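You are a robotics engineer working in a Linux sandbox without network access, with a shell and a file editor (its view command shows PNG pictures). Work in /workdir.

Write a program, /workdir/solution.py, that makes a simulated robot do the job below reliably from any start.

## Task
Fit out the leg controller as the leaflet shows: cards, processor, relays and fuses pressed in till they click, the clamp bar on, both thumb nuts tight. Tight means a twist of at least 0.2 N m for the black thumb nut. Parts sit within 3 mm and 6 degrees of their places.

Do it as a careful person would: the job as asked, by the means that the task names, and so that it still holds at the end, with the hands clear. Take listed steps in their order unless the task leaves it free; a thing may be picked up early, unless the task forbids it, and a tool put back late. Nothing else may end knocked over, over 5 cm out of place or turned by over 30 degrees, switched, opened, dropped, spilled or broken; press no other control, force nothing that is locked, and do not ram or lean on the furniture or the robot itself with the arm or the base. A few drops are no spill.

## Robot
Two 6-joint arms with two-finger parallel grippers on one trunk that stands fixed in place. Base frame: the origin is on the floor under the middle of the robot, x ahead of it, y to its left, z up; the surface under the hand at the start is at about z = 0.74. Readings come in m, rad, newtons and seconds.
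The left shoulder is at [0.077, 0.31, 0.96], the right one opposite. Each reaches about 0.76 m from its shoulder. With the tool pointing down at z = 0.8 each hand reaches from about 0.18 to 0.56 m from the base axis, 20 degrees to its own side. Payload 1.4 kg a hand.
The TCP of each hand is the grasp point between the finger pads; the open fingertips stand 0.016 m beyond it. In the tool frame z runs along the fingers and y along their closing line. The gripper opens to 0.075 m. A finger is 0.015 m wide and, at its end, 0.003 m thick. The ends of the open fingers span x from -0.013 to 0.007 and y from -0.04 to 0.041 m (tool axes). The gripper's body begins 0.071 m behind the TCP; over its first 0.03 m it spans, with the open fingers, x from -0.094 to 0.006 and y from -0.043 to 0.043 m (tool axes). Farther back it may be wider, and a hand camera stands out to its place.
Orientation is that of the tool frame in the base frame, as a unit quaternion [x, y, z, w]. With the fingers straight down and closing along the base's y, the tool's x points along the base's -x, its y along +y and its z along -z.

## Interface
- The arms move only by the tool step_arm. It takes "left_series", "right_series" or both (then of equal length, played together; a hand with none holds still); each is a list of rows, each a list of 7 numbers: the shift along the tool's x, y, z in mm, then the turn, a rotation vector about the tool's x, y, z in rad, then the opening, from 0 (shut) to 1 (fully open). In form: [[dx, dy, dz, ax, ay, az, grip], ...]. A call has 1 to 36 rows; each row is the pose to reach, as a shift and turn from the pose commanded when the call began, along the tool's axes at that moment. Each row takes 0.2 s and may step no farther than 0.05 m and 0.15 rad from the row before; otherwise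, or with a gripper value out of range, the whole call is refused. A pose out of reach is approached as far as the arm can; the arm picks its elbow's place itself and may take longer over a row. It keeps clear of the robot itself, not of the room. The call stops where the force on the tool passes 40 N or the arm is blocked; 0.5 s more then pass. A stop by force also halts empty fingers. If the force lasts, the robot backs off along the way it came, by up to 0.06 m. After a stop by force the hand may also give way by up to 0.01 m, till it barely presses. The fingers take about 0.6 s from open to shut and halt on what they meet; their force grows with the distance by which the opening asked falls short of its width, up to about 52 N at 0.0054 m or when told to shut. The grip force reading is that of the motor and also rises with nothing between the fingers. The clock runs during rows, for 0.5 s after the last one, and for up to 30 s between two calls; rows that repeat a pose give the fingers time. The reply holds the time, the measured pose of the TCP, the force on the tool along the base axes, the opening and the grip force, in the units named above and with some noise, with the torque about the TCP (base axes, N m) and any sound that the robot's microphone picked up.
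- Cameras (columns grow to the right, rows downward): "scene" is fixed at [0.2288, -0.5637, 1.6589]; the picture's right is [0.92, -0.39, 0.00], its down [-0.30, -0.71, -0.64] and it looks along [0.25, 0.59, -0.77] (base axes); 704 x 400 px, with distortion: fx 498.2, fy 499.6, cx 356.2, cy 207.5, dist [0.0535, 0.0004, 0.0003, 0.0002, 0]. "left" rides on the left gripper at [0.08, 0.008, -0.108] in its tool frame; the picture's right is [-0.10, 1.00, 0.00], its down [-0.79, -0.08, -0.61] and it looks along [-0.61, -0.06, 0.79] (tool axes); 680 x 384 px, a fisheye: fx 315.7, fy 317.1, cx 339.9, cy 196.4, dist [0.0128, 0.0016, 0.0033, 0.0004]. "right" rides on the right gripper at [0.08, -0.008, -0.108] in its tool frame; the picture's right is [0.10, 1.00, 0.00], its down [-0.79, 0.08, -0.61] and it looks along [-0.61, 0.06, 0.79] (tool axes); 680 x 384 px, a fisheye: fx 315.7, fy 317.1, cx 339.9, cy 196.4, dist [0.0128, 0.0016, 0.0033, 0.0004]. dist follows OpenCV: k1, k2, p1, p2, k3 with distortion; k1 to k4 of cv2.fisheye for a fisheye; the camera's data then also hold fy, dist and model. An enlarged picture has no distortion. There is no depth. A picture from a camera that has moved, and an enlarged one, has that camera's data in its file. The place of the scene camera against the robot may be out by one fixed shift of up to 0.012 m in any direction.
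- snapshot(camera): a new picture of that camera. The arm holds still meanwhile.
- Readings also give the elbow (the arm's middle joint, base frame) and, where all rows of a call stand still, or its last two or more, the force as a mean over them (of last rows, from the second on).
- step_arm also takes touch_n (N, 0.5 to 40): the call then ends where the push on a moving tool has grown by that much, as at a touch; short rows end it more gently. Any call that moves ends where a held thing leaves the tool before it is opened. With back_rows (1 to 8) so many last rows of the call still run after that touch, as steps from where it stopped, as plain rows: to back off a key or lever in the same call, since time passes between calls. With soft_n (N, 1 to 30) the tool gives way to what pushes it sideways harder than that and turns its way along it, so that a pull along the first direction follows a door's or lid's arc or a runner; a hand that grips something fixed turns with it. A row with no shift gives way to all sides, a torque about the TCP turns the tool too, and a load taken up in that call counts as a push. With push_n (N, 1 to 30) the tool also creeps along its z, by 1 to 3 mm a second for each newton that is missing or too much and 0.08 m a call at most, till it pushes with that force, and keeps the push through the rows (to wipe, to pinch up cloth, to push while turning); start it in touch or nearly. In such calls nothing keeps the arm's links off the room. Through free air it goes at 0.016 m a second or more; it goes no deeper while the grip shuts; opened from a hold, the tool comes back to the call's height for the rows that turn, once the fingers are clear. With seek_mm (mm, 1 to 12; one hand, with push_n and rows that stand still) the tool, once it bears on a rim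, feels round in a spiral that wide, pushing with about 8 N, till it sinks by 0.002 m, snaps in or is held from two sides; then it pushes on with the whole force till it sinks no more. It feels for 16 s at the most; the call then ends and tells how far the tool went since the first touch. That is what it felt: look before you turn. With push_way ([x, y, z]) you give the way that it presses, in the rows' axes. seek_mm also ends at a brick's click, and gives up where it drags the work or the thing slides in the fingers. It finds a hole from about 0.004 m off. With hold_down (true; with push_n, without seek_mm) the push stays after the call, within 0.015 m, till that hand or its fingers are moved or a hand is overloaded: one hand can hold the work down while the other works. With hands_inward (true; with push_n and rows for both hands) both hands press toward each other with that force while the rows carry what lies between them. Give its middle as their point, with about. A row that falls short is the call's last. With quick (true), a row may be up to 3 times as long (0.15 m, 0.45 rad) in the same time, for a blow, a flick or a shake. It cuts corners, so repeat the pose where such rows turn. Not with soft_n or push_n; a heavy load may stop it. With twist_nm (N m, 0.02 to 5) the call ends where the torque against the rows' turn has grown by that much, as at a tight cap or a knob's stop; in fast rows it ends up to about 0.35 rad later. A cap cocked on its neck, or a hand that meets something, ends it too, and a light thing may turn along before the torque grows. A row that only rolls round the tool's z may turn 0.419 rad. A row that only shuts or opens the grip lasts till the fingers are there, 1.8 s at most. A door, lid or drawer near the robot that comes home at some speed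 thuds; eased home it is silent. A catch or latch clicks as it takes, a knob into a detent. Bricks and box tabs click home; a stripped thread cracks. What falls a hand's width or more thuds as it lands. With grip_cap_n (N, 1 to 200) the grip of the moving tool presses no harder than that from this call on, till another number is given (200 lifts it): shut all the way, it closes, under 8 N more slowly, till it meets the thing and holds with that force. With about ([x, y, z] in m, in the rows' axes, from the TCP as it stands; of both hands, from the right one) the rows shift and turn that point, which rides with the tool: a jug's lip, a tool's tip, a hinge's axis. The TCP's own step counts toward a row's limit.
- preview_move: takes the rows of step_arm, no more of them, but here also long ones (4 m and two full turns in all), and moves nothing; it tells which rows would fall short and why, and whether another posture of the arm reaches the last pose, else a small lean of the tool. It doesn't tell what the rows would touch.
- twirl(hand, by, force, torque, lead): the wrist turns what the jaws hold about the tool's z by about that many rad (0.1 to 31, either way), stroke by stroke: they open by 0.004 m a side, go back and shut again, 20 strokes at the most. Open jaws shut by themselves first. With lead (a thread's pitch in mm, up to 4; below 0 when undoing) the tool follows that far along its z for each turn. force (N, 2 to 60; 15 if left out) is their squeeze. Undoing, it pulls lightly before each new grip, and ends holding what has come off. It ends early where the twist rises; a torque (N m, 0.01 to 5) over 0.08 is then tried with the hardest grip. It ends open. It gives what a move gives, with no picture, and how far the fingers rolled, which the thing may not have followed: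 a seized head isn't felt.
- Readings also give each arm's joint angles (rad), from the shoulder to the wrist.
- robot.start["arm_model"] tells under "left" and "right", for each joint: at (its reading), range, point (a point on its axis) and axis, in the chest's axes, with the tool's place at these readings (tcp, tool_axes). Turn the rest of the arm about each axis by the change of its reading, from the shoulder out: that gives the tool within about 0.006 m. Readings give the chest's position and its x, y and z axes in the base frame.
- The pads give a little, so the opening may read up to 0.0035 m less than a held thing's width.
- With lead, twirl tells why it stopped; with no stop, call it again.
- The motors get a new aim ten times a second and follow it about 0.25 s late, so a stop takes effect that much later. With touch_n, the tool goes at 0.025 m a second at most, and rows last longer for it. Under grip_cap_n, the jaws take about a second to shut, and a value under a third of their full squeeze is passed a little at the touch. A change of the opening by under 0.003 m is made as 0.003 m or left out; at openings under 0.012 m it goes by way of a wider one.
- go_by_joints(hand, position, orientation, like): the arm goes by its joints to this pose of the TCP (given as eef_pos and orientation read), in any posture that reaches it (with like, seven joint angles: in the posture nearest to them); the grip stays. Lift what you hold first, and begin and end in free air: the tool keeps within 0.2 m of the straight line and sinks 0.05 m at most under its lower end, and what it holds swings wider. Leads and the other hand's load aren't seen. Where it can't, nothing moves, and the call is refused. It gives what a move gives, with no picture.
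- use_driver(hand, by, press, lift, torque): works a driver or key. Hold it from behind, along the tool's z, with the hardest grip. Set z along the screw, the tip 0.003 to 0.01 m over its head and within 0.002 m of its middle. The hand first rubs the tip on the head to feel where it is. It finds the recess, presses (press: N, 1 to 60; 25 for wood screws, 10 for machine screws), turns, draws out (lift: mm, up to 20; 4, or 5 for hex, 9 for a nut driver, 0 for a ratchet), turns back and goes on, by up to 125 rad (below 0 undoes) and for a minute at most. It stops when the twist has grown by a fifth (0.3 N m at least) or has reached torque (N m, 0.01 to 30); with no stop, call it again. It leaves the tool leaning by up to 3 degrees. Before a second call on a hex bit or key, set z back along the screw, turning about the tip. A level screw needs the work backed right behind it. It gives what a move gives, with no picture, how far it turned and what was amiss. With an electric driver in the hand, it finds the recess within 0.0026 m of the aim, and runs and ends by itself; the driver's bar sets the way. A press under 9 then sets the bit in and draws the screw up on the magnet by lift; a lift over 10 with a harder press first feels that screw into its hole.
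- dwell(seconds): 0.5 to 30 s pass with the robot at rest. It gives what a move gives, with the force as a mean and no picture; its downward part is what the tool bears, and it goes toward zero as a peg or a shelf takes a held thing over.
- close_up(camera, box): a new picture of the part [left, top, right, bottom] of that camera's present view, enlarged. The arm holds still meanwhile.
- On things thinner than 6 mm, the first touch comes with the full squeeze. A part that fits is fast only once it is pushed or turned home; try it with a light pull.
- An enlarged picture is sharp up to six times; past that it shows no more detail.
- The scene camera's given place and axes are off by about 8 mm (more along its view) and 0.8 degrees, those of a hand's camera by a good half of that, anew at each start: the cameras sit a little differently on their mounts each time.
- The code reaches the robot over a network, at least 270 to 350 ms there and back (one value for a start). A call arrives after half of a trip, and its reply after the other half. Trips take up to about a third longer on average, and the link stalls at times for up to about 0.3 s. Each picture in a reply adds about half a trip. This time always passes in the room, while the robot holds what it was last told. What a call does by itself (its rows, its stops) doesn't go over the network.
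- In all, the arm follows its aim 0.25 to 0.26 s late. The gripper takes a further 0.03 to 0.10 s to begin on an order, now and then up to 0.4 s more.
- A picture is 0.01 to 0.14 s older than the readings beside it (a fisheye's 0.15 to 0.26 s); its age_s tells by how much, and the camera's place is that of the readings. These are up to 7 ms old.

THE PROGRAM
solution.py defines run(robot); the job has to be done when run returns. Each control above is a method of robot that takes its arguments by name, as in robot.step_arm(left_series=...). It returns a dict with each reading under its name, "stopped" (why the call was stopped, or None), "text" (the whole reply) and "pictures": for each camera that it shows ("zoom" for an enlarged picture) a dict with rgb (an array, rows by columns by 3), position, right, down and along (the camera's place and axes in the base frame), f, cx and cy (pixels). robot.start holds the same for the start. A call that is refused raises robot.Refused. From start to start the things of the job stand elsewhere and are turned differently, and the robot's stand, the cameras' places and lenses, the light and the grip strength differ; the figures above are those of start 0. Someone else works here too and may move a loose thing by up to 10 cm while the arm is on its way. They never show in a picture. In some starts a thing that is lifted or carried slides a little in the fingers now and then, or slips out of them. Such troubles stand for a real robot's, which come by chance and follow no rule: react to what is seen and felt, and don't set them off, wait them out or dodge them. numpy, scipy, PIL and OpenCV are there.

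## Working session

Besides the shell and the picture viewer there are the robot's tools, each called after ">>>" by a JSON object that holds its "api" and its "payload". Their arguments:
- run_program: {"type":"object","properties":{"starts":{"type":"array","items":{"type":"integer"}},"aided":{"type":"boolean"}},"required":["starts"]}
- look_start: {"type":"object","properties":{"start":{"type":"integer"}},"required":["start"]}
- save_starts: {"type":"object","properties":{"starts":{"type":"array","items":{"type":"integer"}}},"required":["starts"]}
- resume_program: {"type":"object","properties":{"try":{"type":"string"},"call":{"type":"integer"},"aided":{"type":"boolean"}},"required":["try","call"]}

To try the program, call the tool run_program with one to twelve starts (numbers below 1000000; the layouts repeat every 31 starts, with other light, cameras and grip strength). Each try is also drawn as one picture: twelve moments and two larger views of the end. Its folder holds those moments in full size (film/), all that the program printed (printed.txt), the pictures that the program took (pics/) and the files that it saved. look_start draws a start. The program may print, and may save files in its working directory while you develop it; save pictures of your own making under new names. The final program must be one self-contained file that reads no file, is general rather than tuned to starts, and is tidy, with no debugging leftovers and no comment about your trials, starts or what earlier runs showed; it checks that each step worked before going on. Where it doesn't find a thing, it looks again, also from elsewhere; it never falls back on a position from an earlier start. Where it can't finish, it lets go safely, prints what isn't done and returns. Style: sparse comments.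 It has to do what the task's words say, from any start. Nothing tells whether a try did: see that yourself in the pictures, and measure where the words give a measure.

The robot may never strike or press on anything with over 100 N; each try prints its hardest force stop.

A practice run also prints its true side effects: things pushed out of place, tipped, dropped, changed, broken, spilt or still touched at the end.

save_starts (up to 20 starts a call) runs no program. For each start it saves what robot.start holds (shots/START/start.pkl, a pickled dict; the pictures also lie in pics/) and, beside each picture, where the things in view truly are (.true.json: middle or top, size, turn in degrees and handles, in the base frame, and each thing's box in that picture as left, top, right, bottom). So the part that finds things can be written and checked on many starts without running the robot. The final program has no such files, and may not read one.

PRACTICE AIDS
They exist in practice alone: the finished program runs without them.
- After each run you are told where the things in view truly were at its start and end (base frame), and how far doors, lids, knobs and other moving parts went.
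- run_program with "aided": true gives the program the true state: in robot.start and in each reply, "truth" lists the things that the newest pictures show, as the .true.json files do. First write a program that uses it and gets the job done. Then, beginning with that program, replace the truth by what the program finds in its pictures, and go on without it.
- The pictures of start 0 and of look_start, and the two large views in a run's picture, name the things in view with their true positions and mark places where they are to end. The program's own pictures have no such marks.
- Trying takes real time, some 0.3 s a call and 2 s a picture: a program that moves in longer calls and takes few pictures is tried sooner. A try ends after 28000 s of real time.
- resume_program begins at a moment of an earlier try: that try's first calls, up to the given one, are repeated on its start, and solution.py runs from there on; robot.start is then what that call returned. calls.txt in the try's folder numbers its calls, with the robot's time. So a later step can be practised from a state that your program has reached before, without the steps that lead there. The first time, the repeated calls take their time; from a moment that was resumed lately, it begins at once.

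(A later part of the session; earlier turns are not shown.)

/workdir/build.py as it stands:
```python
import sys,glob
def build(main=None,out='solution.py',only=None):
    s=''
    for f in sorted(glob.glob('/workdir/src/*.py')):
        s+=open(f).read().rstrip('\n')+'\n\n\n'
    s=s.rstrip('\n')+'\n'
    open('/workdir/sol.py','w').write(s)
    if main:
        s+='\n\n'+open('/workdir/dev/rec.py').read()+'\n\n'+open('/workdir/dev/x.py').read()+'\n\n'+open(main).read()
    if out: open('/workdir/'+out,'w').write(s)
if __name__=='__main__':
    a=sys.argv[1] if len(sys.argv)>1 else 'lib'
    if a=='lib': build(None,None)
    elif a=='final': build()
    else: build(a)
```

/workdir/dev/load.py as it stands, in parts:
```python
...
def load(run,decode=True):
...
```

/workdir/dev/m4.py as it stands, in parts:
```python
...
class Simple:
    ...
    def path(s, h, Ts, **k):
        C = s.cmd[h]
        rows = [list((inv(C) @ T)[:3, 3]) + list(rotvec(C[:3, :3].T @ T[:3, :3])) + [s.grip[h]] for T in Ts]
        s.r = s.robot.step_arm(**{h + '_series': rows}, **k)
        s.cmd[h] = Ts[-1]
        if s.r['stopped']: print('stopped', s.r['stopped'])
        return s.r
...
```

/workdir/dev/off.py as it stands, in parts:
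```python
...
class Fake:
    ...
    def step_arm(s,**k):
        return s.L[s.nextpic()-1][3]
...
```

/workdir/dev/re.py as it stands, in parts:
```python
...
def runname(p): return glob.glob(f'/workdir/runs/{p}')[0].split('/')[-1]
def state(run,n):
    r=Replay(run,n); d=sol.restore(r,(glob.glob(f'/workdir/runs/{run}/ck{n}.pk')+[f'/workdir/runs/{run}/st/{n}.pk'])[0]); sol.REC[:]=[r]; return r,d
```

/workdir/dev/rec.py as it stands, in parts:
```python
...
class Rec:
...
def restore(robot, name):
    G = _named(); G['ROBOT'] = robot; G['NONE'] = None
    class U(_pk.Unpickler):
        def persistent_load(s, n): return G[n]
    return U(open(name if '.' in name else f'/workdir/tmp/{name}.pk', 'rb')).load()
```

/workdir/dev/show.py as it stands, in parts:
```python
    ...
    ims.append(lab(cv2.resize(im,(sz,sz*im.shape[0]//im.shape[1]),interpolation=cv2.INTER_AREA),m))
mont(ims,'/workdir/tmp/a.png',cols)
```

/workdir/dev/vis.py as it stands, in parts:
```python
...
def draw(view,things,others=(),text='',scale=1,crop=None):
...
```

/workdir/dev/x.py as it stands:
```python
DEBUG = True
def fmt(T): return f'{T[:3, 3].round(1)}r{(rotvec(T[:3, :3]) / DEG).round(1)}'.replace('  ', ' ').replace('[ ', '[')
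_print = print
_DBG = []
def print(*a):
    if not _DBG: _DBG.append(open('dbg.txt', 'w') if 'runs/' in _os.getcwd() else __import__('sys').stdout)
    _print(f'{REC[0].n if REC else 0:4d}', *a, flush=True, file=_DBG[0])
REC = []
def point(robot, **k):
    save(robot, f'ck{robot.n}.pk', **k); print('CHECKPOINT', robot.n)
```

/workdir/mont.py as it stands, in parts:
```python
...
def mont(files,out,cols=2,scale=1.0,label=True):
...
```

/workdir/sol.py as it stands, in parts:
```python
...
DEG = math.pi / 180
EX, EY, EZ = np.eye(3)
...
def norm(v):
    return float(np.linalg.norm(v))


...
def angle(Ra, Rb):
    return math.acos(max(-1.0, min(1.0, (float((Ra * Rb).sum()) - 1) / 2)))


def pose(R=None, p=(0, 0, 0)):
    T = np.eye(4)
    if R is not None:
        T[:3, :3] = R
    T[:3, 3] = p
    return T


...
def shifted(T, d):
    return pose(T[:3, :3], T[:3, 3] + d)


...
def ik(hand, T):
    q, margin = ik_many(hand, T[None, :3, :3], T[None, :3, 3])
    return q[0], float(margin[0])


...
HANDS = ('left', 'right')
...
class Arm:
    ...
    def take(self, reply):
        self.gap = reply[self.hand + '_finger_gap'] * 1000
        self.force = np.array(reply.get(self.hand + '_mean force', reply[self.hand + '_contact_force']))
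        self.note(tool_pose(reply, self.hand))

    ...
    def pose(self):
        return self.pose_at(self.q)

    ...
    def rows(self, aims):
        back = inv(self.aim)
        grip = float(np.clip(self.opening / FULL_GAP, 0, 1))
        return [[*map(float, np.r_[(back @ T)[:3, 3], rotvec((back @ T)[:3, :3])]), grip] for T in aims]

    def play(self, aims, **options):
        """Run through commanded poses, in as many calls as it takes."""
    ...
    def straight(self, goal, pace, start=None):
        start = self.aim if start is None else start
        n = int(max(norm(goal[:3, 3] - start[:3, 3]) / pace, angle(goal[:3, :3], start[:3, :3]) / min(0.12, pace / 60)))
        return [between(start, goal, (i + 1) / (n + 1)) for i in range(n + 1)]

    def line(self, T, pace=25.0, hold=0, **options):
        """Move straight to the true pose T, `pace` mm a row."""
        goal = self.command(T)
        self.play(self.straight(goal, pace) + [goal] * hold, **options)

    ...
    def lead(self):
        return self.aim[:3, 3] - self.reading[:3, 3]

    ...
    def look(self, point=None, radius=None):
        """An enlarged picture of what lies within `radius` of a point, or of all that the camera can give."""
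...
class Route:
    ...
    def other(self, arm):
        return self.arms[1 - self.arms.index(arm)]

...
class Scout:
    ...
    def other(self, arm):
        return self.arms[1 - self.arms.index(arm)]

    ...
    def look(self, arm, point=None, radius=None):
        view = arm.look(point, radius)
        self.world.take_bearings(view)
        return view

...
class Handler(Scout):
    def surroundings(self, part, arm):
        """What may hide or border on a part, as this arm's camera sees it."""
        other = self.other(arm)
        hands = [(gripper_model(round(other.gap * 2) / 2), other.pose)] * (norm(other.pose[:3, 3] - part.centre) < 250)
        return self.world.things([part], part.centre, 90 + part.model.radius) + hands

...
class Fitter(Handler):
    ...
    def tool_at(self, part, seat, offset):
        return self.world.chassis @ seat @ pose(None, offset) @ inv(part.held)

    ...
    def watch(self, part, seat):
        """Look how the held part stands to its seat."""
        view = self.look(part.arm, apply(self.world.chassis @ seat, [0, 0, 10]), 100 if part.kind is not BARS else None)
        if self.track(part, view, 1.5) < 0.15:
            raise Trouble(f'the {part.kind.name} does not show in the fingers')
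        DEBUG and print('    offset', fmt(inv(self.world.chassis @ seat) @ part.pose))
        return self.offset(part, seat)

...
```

```bash
cd /workdir; cat > dev/k1.py <<'EOF'
import traceback
def res(robot, run, n):
    robot = Rec(robot); REC.append(robot); robot.n = n
    F = robot.F = restore(robot, f'/workdir/runs/{run}/st/{n}.pk')['F']
    return robot, F
def seek(F, part, seat, force, mm=4, rows=2):
    arm = part.arm
    way = arm.aim[:3, :3].T @ -EZ
    r = arm.robot.step_arm(**{arm.hand + '_series': arm.rows([arm.aim] * rows)}, push_n=force, seek_mm=mm, push_way=[float(c) for c in way])
    arm.take(r)
    print(r['text'][:900])
    print({k: v for k, v in r.items() if k not in ('text', 'pictures', 'truth') and not k.startswith(F.other(arm).hand)})
    return r
def run(robot):
    robot, F = res(robot, '022_start0', 192)
    arm = F.arms[0]; part = arm.part; seat = part.kind.seats[0]
    seat = min(seat @ part.kind.symmetries, key=lambda S: angle((F.world.chassis @ S)[:3, :3], part.pose[:3, :3]))
    print('lean', math.acos(-arm.pose[2, 2]) / DEG)
    F.watch(part, seat)
    arm.line(F.tool_at(part, seat, [2, 1.5, part.kind.travel + 1]), 2, hold=2)
    F.watch(part, seat)
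    seek(F, part, seat, 20)
    F.watch(part, seat)
    r = robot.step_arm(left_series=[[0, 0, 0, 0, 0, 0, 0]] * 3); arm.take(r); print(r['text'][:500])
    F.watch(part, seat)
EOF
python3 build.py dev/k1.py
```

```text
(no output)
```

>>> {"api": "resume_program", "payload": {"try": "022_start0", "call": 192, "aided": true}}

```text
start 0: the program ran to its end; ended at 406 s after 7 calls; force stops 0; side effects: ctl fuse red is still touched; picture: runs/023_start0/film.png
truly, at the start (base frame, m): leg controller chassis middle [0.47, 0.054, 0.785], turned 34.0 degrees; orange clamp bar middle [0.538, 0.33, 0.763], turned -90.0 degrees; purple motor card middle [0.472, 0.412, 0.775], turned -90.0 degrees; purple motor card middle [0.472, 0.356, 0.775], turned -90.0 degrees; purple motor card middle [0.503, 0.297, 0.765], turned 102.0 degrees; purple motor card middle [0.433, 0.219, 0.756], turned 62.0 degrees; yellow blade fuse middle [0.637, -0.267, 0.756], turned 0.0 degrees; green blade fuse middle [0.447, -0.171, 0.755], turned 55.0 degrees; orange blade fuse middle [0.599, -0.318, 0.755], turned 21.0 degrees; red blade fuse middle [0.508, -0.223, 0.755], turned 148.0 degrees; blue power relay middle [0.409, -0.282, 0.751], turned 71.0 degrees; blue power relay middle [0.43, -0.372, 0.751], turned -57.0 degrees; red processor module middle [0.556, -0.156, 0.764], turned -90.0 degrees; black thumb nut middle [0.646, 0.341, 0.747], turned -87.0 degrees; black thumb nut middle [0.582, 0.403, 0.758], turned 71.0 degrees; motor card board middle [0.53, 0.33, 0.753], turned -90.0 degrees
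truly, at the end (base frame, m): leg controller chassis middle [0.47, 0.054, 0.785], turned 34.0 degrees; orange clamp bar middle [0.538, 0.33, 0.763], turned -90.0 degrees; purple motor card middle [0.472, 0.412, 0.775], turned -90.0 degrees; purple motor card middle [0.472, 0.356, 0.775], turned -90.0 degrees; purple motor card middle [0.503, 0.297, 0.765], turned 102.0 degrees; purple motor card middle [0.433, 0.219, 0.756], turned 62.0 degrees; yellow blade fuse middle [0.637, -0.267, 0.756], turned 0.0 degrees; green blade fuse middle [0.447, -0.171, 0.755], turned 56.0 degrees; orange blade fuse middle [0.599, -0.318, 0.755], turned 21.0 degrees; red blade fuse middle [0.472, 0.009, 0.784], turned 34.0 degrees; blue power relay middle [0.409, -0.282, 0.751], turned 71.0 degrees; blue power relay middle [0.543, 0.057, 0.781], turned 34.0 degrees; red processor module middle [0.556, -0.156, 0.764], turned -90.0 degrees; black thumb nut middle [0.646, 0.341, 0.747], turned -87.0 degrees; black thumb nut middle [0.582, 0.403, 0.758], turned 71.0 degrees; fuse and relay board middle [0.53, -0.228, 0.753], turned -90.0 degrees
```

```bash
cd /workdir; cat runs/023_start0/dbg.txt | cut -c1-1200; tail -8 runs/023_start0/calls.txt
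```

```text
 192 lean 30.574117445001267
 193     hold 0.54 [-0.1 -0.9 -0.3]r[-0.8 -0.1 -0. ] 8.5
 193     offset [0. -0.5 18.2]r[-0.7 -0.1 0. ]
 195     hold 0.53 [-0. -0.1 -0. ]r[-0.1 0.2 0.1] 8.5
 195     offset [1.5 2.6 12.3]r[-0.1 0.3 0.3]
 196 clock: 403.6
left_eef_pos: [0.4619, 0.0088, 0.8108]
left_orientation: [0.41, 0.863, -0.162, 0.249]
left_contact_force: [-0.3, -0.9, -0.1]
left_mean force: [-3.76, 2.57, 9.82]
left_wrist_torque: [0.04, 0.06, 0.03]
left_finger_gap: 0.0085
left_grasp_force: 52.5
left_joint angles: [0.565, 0.693, 0.0, 1.649, 0.244, 1.319, -0.25]
left_elbow: [0.219, 0.199, 1.1629]
right_eef_pos: [0.2717, -0.4488, 0.9785]
right_orientation: [-0.006, 1.0, 0.003, 0.003]
right_contact_force: [0.0, 0.5, 0.1]
right_mean force: [0.91, -0.37, 0.39]
right_wrist_torque: [-0.04, 0.01, -0.02]
right_finger_gap: 0.037
right_grasp_force: 0.0
right_joint angles: [-0.531, 0.087, 0.0, 1.738, 1.314, 1.564, -0.541]
right_elbow: [0.0971, -0.322, 1.223]
left joints allow a turn about the tool's z of: [1.745, -2.269]
the left tool went since the first touch: [0.0001, 0.0005, -0.0051]
chest position: [0.0, 0.0, 0.9601]
chest axes: [
 196 {'stopped': 'stopped in row 2 (left hand): it sank and bears again, or is held from two sides; the commanded pose is now the measured one', 'clock': 403.6, 'left_eef_pos': [0.4619, 0.0088, 0.8108], 'left_orientation': [0.41, 0.863, -0.162, 0.249], 'left_contact_force': [-0.3, -0.9, -0.1], 'left_mean force': [-3.76, 2.57, 9.82], 'left_wrist_torque': [0.04, 0.06, 0.03], 'left_finger_gap': 0.0085, 'left_grasp_force': 52.5, 'left_joint angles': [0.565, 0.693, 0.0, 1.649, 0.244, 1.319, -0.25], 'left_elbow': [0.219, 0.199, 1.1629], "left joints allow a turn about the tool's z of": [1.745, -2.269], 'the left tool went since the first touch': [0.0001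, 0.0005, -0.0051], 'chest position': [0.0, 0.0, 0.9601], 'chest axes': [[1.0, 0.0, 0.0], [0.0, 1.0, 0.0], [0.0, 0.0, 1.0]], 'stopped in row 2 (left hand)': 'it sank and bears again, or is held from two sides; the commanded pose is now the measured one'}
 197     hold 0.55 [-0. -0.3 -0.2]r[0.3 0.2 0.5] 8.5
 197     offset [-0.1 -1.  4.1]r[-0.8 1.4 0.7]
 198 clock: 405.6
left_eef_pos: [0.4621, 0.0088, 0.8108]
left_orientation: [0.409, 0.863, -0.161, 0.25]
left_contact_force: [-0.5, 0.4, 1.4]
left_mean force: [-0.29, 0.23, 1.05]
left_wrist_torque: [0.0, 0.0, 0.01]
left_finger_gap: 0.0085
left_grasp_force: 52.1
left_joint angles: [0.565, 0.693, 0.0, 1.649, 0.244, 1.319, -0.25]
left_elbow: [0.219, 0.199, 1.1629]
right_eef_pos: [0.2717, -0.4488, 0.9785]
right_orientation: [-0.005, 1.0, 0.003, 0.003]
right_contact_force: [0.8, 0.2, -1.0]
right_mean force
 199     hold 0.54 [-0. -1.2 -0.5]r[-0.9 -0.6 -0.1] 8.5
 199     offset [0.1 -2.3 3.7]r[-1.8 0.8 0.7]
192 393.3 s step_arm
193 393.6 s close_up
194 396.0 s step_arm
195 396.4 s close_up
196 403.6 s step_arm
197 403.9 s close_up
198 405.6 s step_arm
199 406.0 s close_up
```

```bash
cd /workdir; cat >> dev/x.py <<'EOF'
import traceback
def res(robot, run, n):
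    robot = Rec(robot); REC.append(robot); robot.n = n
    F = robot.F = restore(robot, f'/workdir/runs/{run}/st/{n}.pk')['F']
    return robot, F
EOF
cat > dev/k2.py <<'EOF'
def run(robot):
    robot, F = res(robot, '022_start0', 192)
    arm = F.arms[0]
    arm.line(shifted(arm.pose, 40 * EZ), 6)
    def rep(t): print(t, ((ik(arm.hand, arm.aim)[0] - arm.q) * 1000).round(1), arm.lead.round(1), arm.force)
    for k in range(5): rep('hold'); arm.play([arm.aim])
    for d in (-8 * EZ, -3 * EZ, 8 * EZ, 8 * EX, -8 * EX, 8 * EY, -8 * EY, 2 * EY, 2 * EY, 2 * EY):
        arm.play(arm.straight(shifted(arm.aim, d), 2)); rep(f'{d}')
        for k in range(2): arm.play([arm.aim]); rep('   hold')
        arm.play([arm.aim] * 15); rep('   long')
EOF
python3 build.py dev/k2.py
```

```text
(no output)
```

>>> {"api": "resume_program", "payload": {"try": "022_start0", "call": 192}}

```text
start 0: the program ran to its end; ended at 479 s after 46 calls; force stops 0; side effects: ctl fuse red is still touched; picture: runs/024_start0/film.png
truly, at the start (base frame, m): leg controller chassis middle [0.47, 0.054, 0.785], turned 34.0 degrees; orange clamp bar middle [0.538, 0.33, 0.763], turned -90.0 degrees; purple motor card middle [0.472, 0.412, 0.775], turned -90.0 degrees; purple motor card middle [0.472, 0.356, 0.775], turned -90.0 degrees; purple motor card middle [0.503, 0.297, 0.765], turned 102.0 degrees; purple motor card middle [0.433, 0.219, 0.756], turned 62.0 degrees; yellow blade fuse middle [0.637, -0.267, 0.756], turned 0.0 degrees; green blade fuse middle [0.447, -0.171, 0.755], turned 55.0 degrees; orange blade fuse middle [0.599, -0.318, 0.755], turned 21.0 degrees; red blade fuse middle [0.508, -0.223, 0.755], turned 148.0 degrees; blue power relay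 middle [0.409, -0.282, 0.751], turned 71.0 degrees; blue power relay middle [0.43, -0.372, 0.751], turned -57.0 degrees; red processor module middle [0.556, -0.156, 0.764], turned -90.0 degrees; black thumb nut middle [0.646, 0.341, 0.747], turned -87.0 degrees; black thumb nut middle [0.582, 0.403, 0.758], turned 71.0 degrees; motor card board middle [0.53, 0.33, 0.753], turned -90.0 degrees
truly, at the end (base frame, m): leg controller chassis middle [0.47, 0.054, 0.785], turned 34.0 degrees; orange clamp bar middle [0.538, 0.33, 0.763], turned -90.0 degrees; purple motor card middle [0.472, 0.412, 0.775], turned -90.0 degrees; purple motor card middle [0.472, 0.356, 0.775], turned -90.0 degrees; purple motor card middle [0.503, 0.297, 0.765], turned 102.0 degrees; purple motor card middle [0.433, 0.219, 0.756], turned 62.0 degrees; yellow blade fuse middle [0.637, -0.267, 0.756], turned 0.0 degrees; green blade fuse middle [0.447, -0.171, 0.755], turned 56.0 degrees; orange blade fuse middle [0.599, -0.318, 0.755], turned 21.0 degrees; red blade fuse middle [0.471, 0.014, 0.831], turned 33.0 degrees; blue power relay middle [0.409, -0.282, 0.751], turned 71.0 degrees; blue power relay middle [0.543, 0.057, 0.781], turned 34.0 degrees; red processor module middle [0.556, -0.156, 0.764], turned -90.0 degrees; black thumb nut middle [0.582, 0.403, 0.758], turned 71.0 degrees; fuse and relay board middle [0.53, -0.228, 0.753], turned -90.0 degrees; motor card board middle [0.53, 0.33, 0.753], turned -90.0 degrees
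```

```bash
cd /workdir; cat runs/024_start0/dbg.txt | cut -c1-200
```

```text
 193 hold [  3.6 -11.    1.7  -0.9  -1.9   0.8] [1.5 0.8 4.8] [ 5.7 -2.8 -0.3]
 194 hold [  0.8 -10.5   0.4   4.    0.2   1. ] [0.3 0.4 4.5] [ 1.47 -1.39  0.03]
 195 hold [  0.6 -10.3   0.1   4.1   0.3   0.9] [0.3 0.3 4.5] [ 1.81 -0.89  0.44]
 196 hold [  0.6 -10.3   0.1   4.1   0.3   0.9] [0.3 0.3 4.5] [ 1.89 -0.99  0.54]
 197 hold [  0.6 -10.3   0.1   4.1   0.3   0.9] [0.3 0.3 4.5] [ 1.81 -0.76 -0.23]
 199 [-0. -0. -8.] [ 0.7 -0.7  3.8 -2.9 -0.4  0.6] [-0.2  0.5 -0.6] [ 0.4 -0.5  0.2]
 200    hold [ 0.2 -0.6  3.7 -3.  -0.1  0.2] [-0.3  0.3 -0.6] [ 0.49 -0.46  0.8 ]
 201    hold [ 0.2 -0.6  3.7 -3.  -0.1  0.2] [-0.3  0.3 -0.6] [ 0.52 -0.13  0.44]
 202    long [ 0.1 -0.4  2.5 -2.  -0.1  0.1] [-0.2  0.2 -0.4] [ 0.14 -0.28  0.44]
 203 [-0. -0. -3.] [-0.2  3.3  2.4 -1.8 -2.1 -1.2] [-0.9 -0.  -2.1] [-0.4 -0.1  0. ]
 204    hold [ 0.2  0.9  3.8 -3.1 -2.3 -0.3] [-0.7  0.1 -1.3] [ 0.04 -0.02  0.72]
 205    hold [ 0.2  0.9  3.8 -3.1 -2.3 -0.3] [-0.7  0.1 -1.3] [-0.15 -0.3   0.44]
 206    long [ 0.1  1.1  2.6 -2.1 -2.3 -0.3] [-0.6 -0.  -1.1] [ 0.04 -0.22  0.51]
 207 [0. 0. 8.] [ 1.1 -5.8 -6.8  8.2 -2.2  0.8] [ 0.9 -0.3  4.3] [ 2.2 -2.1 -0.1]
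 208    hold [ 0.3 -6.4 -7.5  9.3 -1.7  0.1] [ 0.7 -0.6  4.7] [ 0.24 -0.15 -0.11]
 209    hold [ 0.3 -6.3 -7.3  9.  -1.7  0.1] [ 0.7 -0.6  4.6] [ 0.09 -0.2   0.1 ]
 210    long [ 0.4 -6.6 -6.3  8.3 -1.8  0.2] [ 0.6 -0.5  4.5] [-0.18  0.04 -0.07]
 211 [8. 0. 0.] [ 0.6 -0.7 -1.3  5.2 -4.8 -0.3] [-0.9 -0.   0.4] [-2.4  0.9  0.1]
 212    hold [ 0.6 -0.7 -1.3  5.2 -4.8 -0.3] [-0.9 -0.   0.4] [-1.63  0.92  0.06]
 213    hold [ 0.5 -0.8 -0.5  4.6 -4.7 -0.4] [-1.  -0.   0.3] [-1.89  0.87 -0.12]
 214    long [ 0.3 -1.5  0.5  4.2 -4.6 -0.6] [-1.2 -0.   0.3] [-1.8   0.93  0.03]
 215 [-8. -0. -0.] [ -3.6 -11.3   6.9  -3.8  -0.8  -5.8] [-1.5 -1.6  3.5] [ 4.4 -3.2 -0.3]
 216    hold [ -3.8 -12.8   8.1  -5.3  -0.4  -6.1] [-1.4 -1.7  4. ] [ 1.91 -0.76  0.08]
 217    hold [ -3.8 -12.8   8.1  -5.3  -0.4  -6.1] [-1.4 -1.7  4. ] [ 2.11 -1.3  -0.19]
 218    long [ -3.7 -12.5   7.6  -5.1  -0.4  -6. ] [-1.3 -1.7  4. ] [ 1.73 -0.74 -0.08]
 219 [0. 8. 0.] [  1.  -14.1   7.3  -4.1  -5.7   1.7] [-0.2 -0.3  4.8] [-0.1 -0.5  0.1]
 220    hold [  1.  -14.3   7.2  -3.8  -5.7   1.7] [-0.2 -0.3  4.9] [ 1.44 -0.48 -0.2 ]
 221    hold [  1.  -14.1   7.3  -4.1  -5.7   1.7] [-0.2 -0.3  4.8] [ 1.04 -0.69  0.17]
 222    long [  0.8 -13.9   7.1  -4.   -5.7   1.5] [-0.2 -0.4  4.8] [ 0.99 -0.95 -0.16]
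 223 [-0. -8. -0.] [-4.3 -0.6  2.8 -1.6  3.2 -8. ] [-1.6 -1.3 -0.5] [-2.8  1.5  0.7]
 224    hold [-4.5 -0.8  3.5 -2.1  3.2 -8.1] [-1.7 -1.3 -0.6] [-1.49  1.38  0.08]
 225    hold [-4.3 -1.   3.8 -2.2  3.1 -8. ] [-1.7 -1.2 -0.6] [-1.4   1.47  0.03]
 226    long [-4.1 -1.   4.3 -2.6  3.  -7.8] [-1.7 -1.1 -0.7] [-1.38  1.09 -0.07]
 227 [0. 2. 0.] [-1.5 -2.3  6.2 -0.7 -1.  -4.2] [-2.  -0.  -0.8] [ 0.  -0.4  0.6]
 228    hold [-1.6 -3.7  9.2 -4.3 -0.5 -4.4] [-2.  -0.  -0.8] [ 0.83 -0.05  0.33]
 229    hold [-1.5 -3.4  8.7 -4.  -0.6 -4.3] [-1.9 -0.  -0.8] [0.18 0.33 0.13]
 230    long [-1.7 -2.9  6.3 -2.1 -0.5 -4.4] [-1.7 -0.2 -0.4] [ 0.58 -0.19  0.33]
 231 [0. 2. 0.] [ 0.3 -6.4  4.1 -0.3 -1.3 -2.3] [-0.6  0.2  1.8] [ 0.7 -0.6 -0.2]
 232    hold [ 0.9 -6.4  4.1 -0.5 -4.3  0.2] [-0.6  0.1  1.9] [ 0.84 -0.62  0.27]
 233    hold [ 1.1 -6.1  3.5 -0.3 -4.4  0.3] [-0.5  0.1  1.9] [ 1.13 -0.48 -0.15]
 234    long [ 1.1 -6.3  3.4  0.1 -4.4  0.3] [-0.5  0.1  2. ] [ 0.88 -0.6  -0.01]
 235 [0. 2. 0.] [ 1.3 -9.5  5.  -1.8 -1.9  0.8] [-0.   0.4  3.1] [ 1.9 -0.9 -0.6]
 236    hold [  1.4 -11.3   7.6  -4.9  -3.5   0.2] [-0.1  0.2  3.4] [ 0.02 -0.54 -0.08]
 237    hold [  1.2 -11.1   7.3  -4.9  -3.4   0. ] [-0.1  0.1  3.4] [ 0.76 -0.61  0.  ]
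 238    long [ 0.4 -9.4  4.  -1.1 -1.5  0. ] [-0.1 -0.   3.3] [ 0.38 -0.69  0.03]
```

```bash
cd /workdir; export OMP_NUM_THREADS=1 OPENBLAS_NUM_THREADS=1; for s in 9 14; do grep -v -e holder -e cand -e '^\.$' -e glide runs/022_start$s/printed.txt | cut -c1-170 | head -14; done
cat > dev/hv.py <<'EOF'
# python3 -m dev.hv RUN:call ... : held part drawn on the picture of that call (state just before it)
from dev.re import *
ims=[]
for a in sys.argv[1:]:
    run,n=a.split(':'); n=int(n); run=runname(run+'*') if '_' not in run else run
    r,d=state(run,n-1); F=d['F']; k=r.L[n][2]; arm=F.arms[HANDS.index(k['camera'])]
    view=F.look(arm)
    held=[a.part for a in F.arms if a.part]
    part=held[0] if held else min(F.world.parts,key=lambda p:norm(p.centre-arm.pose[:3,3]))
    others=F.surroundings(part,arm)
    im=draw(view,[(part.model,part.pose)],others,a)
    ims.append(cv2.resize(im,(520,520),interpolation=cv2.INTER_AREA))
mont(ims,'/workdir/tmp/a.png',min(3,len(ims)))
EOF
python3 -m dev.hv 022_start0:53 022_start0:55 022_start9:52 022_start9:54 022_start14:55 022_start14:57 2>&1 | tail -3
```

```text
  38     inspect relay 0.69 0.84 [499.8 -314.4 761.7]r[121.9 -10.1 121.8] 0 [ 0.1 -0.5  0.9]
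  38   plan relay 4.3 ('right', '[9.4 0. -6.8]r[90.  -0. -155.9]', np.float64(28.0), '[493.1 -313.1 771.1]r[12.9 149.5 -4.1]')
  40     sight 0.76 181 0.87 751 [0.5 0.3 0.3] 0.6
  43     sight 0.74 167 0.84 724 [0.2 0.  0.2] 0.1
  49     shut 27.0 28.0
  52     hold 0.37 [0.8 -0. -0.3]r[-0.2 0.7 -0.2] 27.0
  52   bring right inf 3.8 ('[0. -4.3 26. ]r[-110.4 110.4  29.6]', '[355.2 59.4 803.8]r[-74.2 -6. -62. ]')
  52       way [25. -2.]
  54     hold 0.11 [0.1 0. -0.2]r[-0.1 -0.2 0.1] 27.0
  54     rehold 0.26 [-11.  -3.  23.2]r[-160.1  0.  -67.6]
  54   bring right inf 8.7 ('[-3. 0. -6.]r[0.  0. 180.]', '[471.5 -86.8 894.5]r[38.9 -102.5  94.6]')
  54       way [33. -1.]
  56     hold 0.68 [-0.1 0.3 0.4]r[-0.2 -0. -0.2] 27.0
  56       way [ 25.  16. -18.]
  39     inspect relay 0.7 0.76 [562. -201.6 762.3]r[19.  88.2 -19.4] 0 [ 1.  -0.4  1. ]
  39   plan relay 5.0 ('right', '[-19.  0.  1.2]r[0. 75. 0.]', np.float64(28.0), '[563. -202.  781.3]r[34.9 161.2 -4.9]')
  41     sight 0.78 204 0.91 814 [-0.8  0.3 -1.2] 0.1
  46     sight 0.75 196 0.85 778 [-0.   0.   0.2] 0.5
  52     shut 27.0 28.0
  55     hold 0.47 [-0.4 0.  1.4]r[-0.2 -0.3 0.3] 27.0
  55   bring right inf 4.1 ('[9.2 0. 28.4]r[173.9  0. -46.6]', '[313.6 -74. 809.5]r[-28.5 31.2 94.5]')
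  55       way [17. -4.]
  57     hold 0.07 [-12.5  0.1 -2. ]r[-0.1 15.4 -0.1] 27.0
):
  File "solution.py", line 2385, in run
    F.plug_in(kind, F.free_seats(kind)); break
    ~~~~~~~~~^^^^^^^^^^^^^^^^^^^^^^^^^^
  File "solution.py", line 2301, in plug_in
```

View /workdir/tmp/a.png

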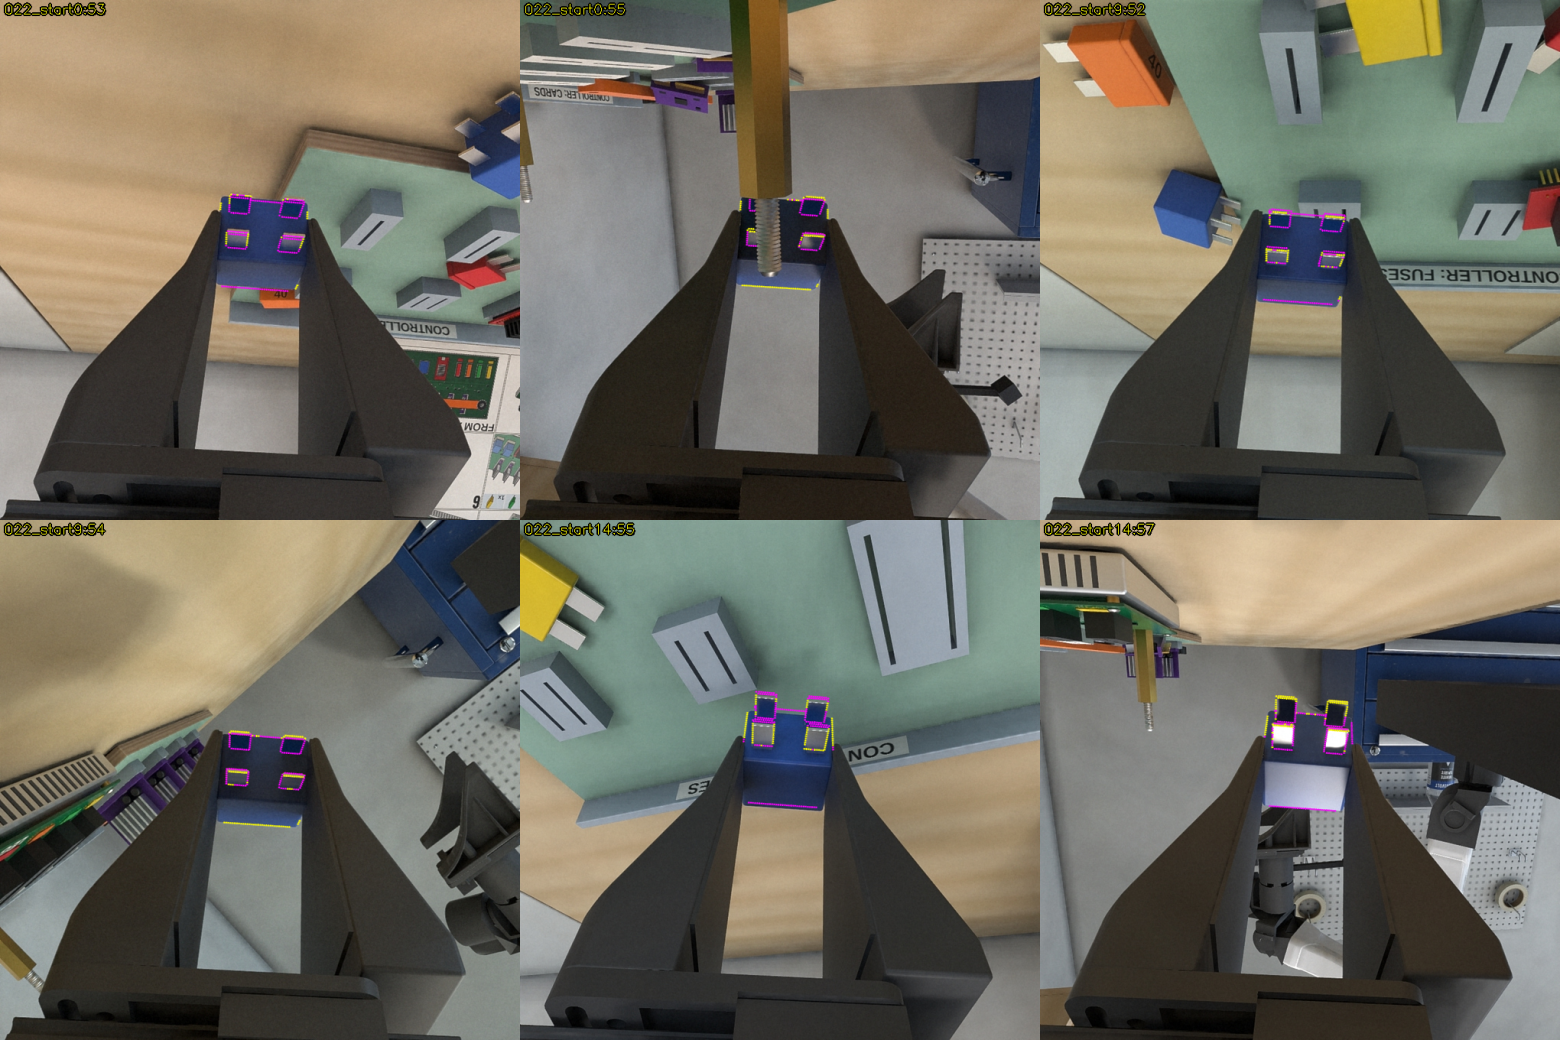

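```bash
cd /workdir; cat src/35_search.py | sed -n 1,144p | grep -n -A14 'def overlap'; python3 - <<'EOF'
import sys; sys.path.insert(0,'/workdir')
from dev.load import *
import glob,collections
c=collections.Counter()
for run in glob.glob('/workdir/runs/0[12]*'):
    try: L=load(run.split('/')[-1],False)
    except Exception as e: continue
    for n,name,k,r in L:
        if r.get('heard'): c[name,str(r['heard'])]+=1
        if r.get('stopped'): c[name,'STOP '+r['stopped'][:110]]+=1
for k,v in c.items(): print(v,k)
L=load('022_start0',False); print([ (name,list(r.keys())) for n,name,k,r in L if name=='close_up'][0]); print([r['text'] for n,name,k,r in L if name=='close_up'][0])
EOF
```

```text
74:def overlap(model, T, colour, view, others=()):
75-    """How well the model's coloured area covers that colour in the picture, and that area in mm^2."""
76-    centre = apply(T, model.centre)
77-    uv, depth = view.project(centre)
78-    half = (model.radius + 2) * view.f / depth
79-    g = np.linspace(-half, half, 40)
80-    spots = uv + np.stack(np.meshgrid(g, g), -1)
81-    fits = view.mask(colour, spots)
82-    far, material, thing, solid = view.cast([(model, T)] + list(others), spots.reshape(-1, 2))
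83-    sheen = view.glancing(model, T, spots.reshape(-1, 2), far, np.where((thing == 0) & GLOSSY[material], solid, -1))
84-    fits = np.maximum(fits, 0.6 * sheen.reshape(40, 40))
85-    material, thing, open_ = material.reshape(40, 40), thing.reshape(40, 40), view.inside(spots)
86-    mine = (thing == 0) & (material == MAT[colour]) & open_
87-    ring = cv2.dilate(np.uint8(thing == 0), np.ones((7, 7), np.uint8)) > 0
88-    ring &= open_ & ~mine & ((thing <= 0) | (material != MAT[colour]))
1 ('step_arm', 'STOP stopped in row 2 (left hand): it sank and bears again, or is held from two sides; the commanded pose is now th')
12 ('step_arm', 'snap')
1 ('step_arm', 'STOP stopped in row 13 (left hand): the arm was blocked; the commanded pose is now the measured one')
1 ('step_arm', 'STOP stopped in row 7 (left hand): the arm was blocked (hand on something outside); the commanded pose is now the m')
1 ('step_arm', 'STOP stopped in row 6 (right hand): the force on the tool passed its limit at 42 N (the readings are from after the')
1 ('step_arm', 'STOP stopped in row 8 (left hand): the arm was blocked; the commanded pose is now the measured one')
('close_up', ['stopped', 'text', '1.36 times; it has an f, cx and cy of its own', 'truth', 'pictures'])
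1.36 times; it has an f, cx and cy of its own
```

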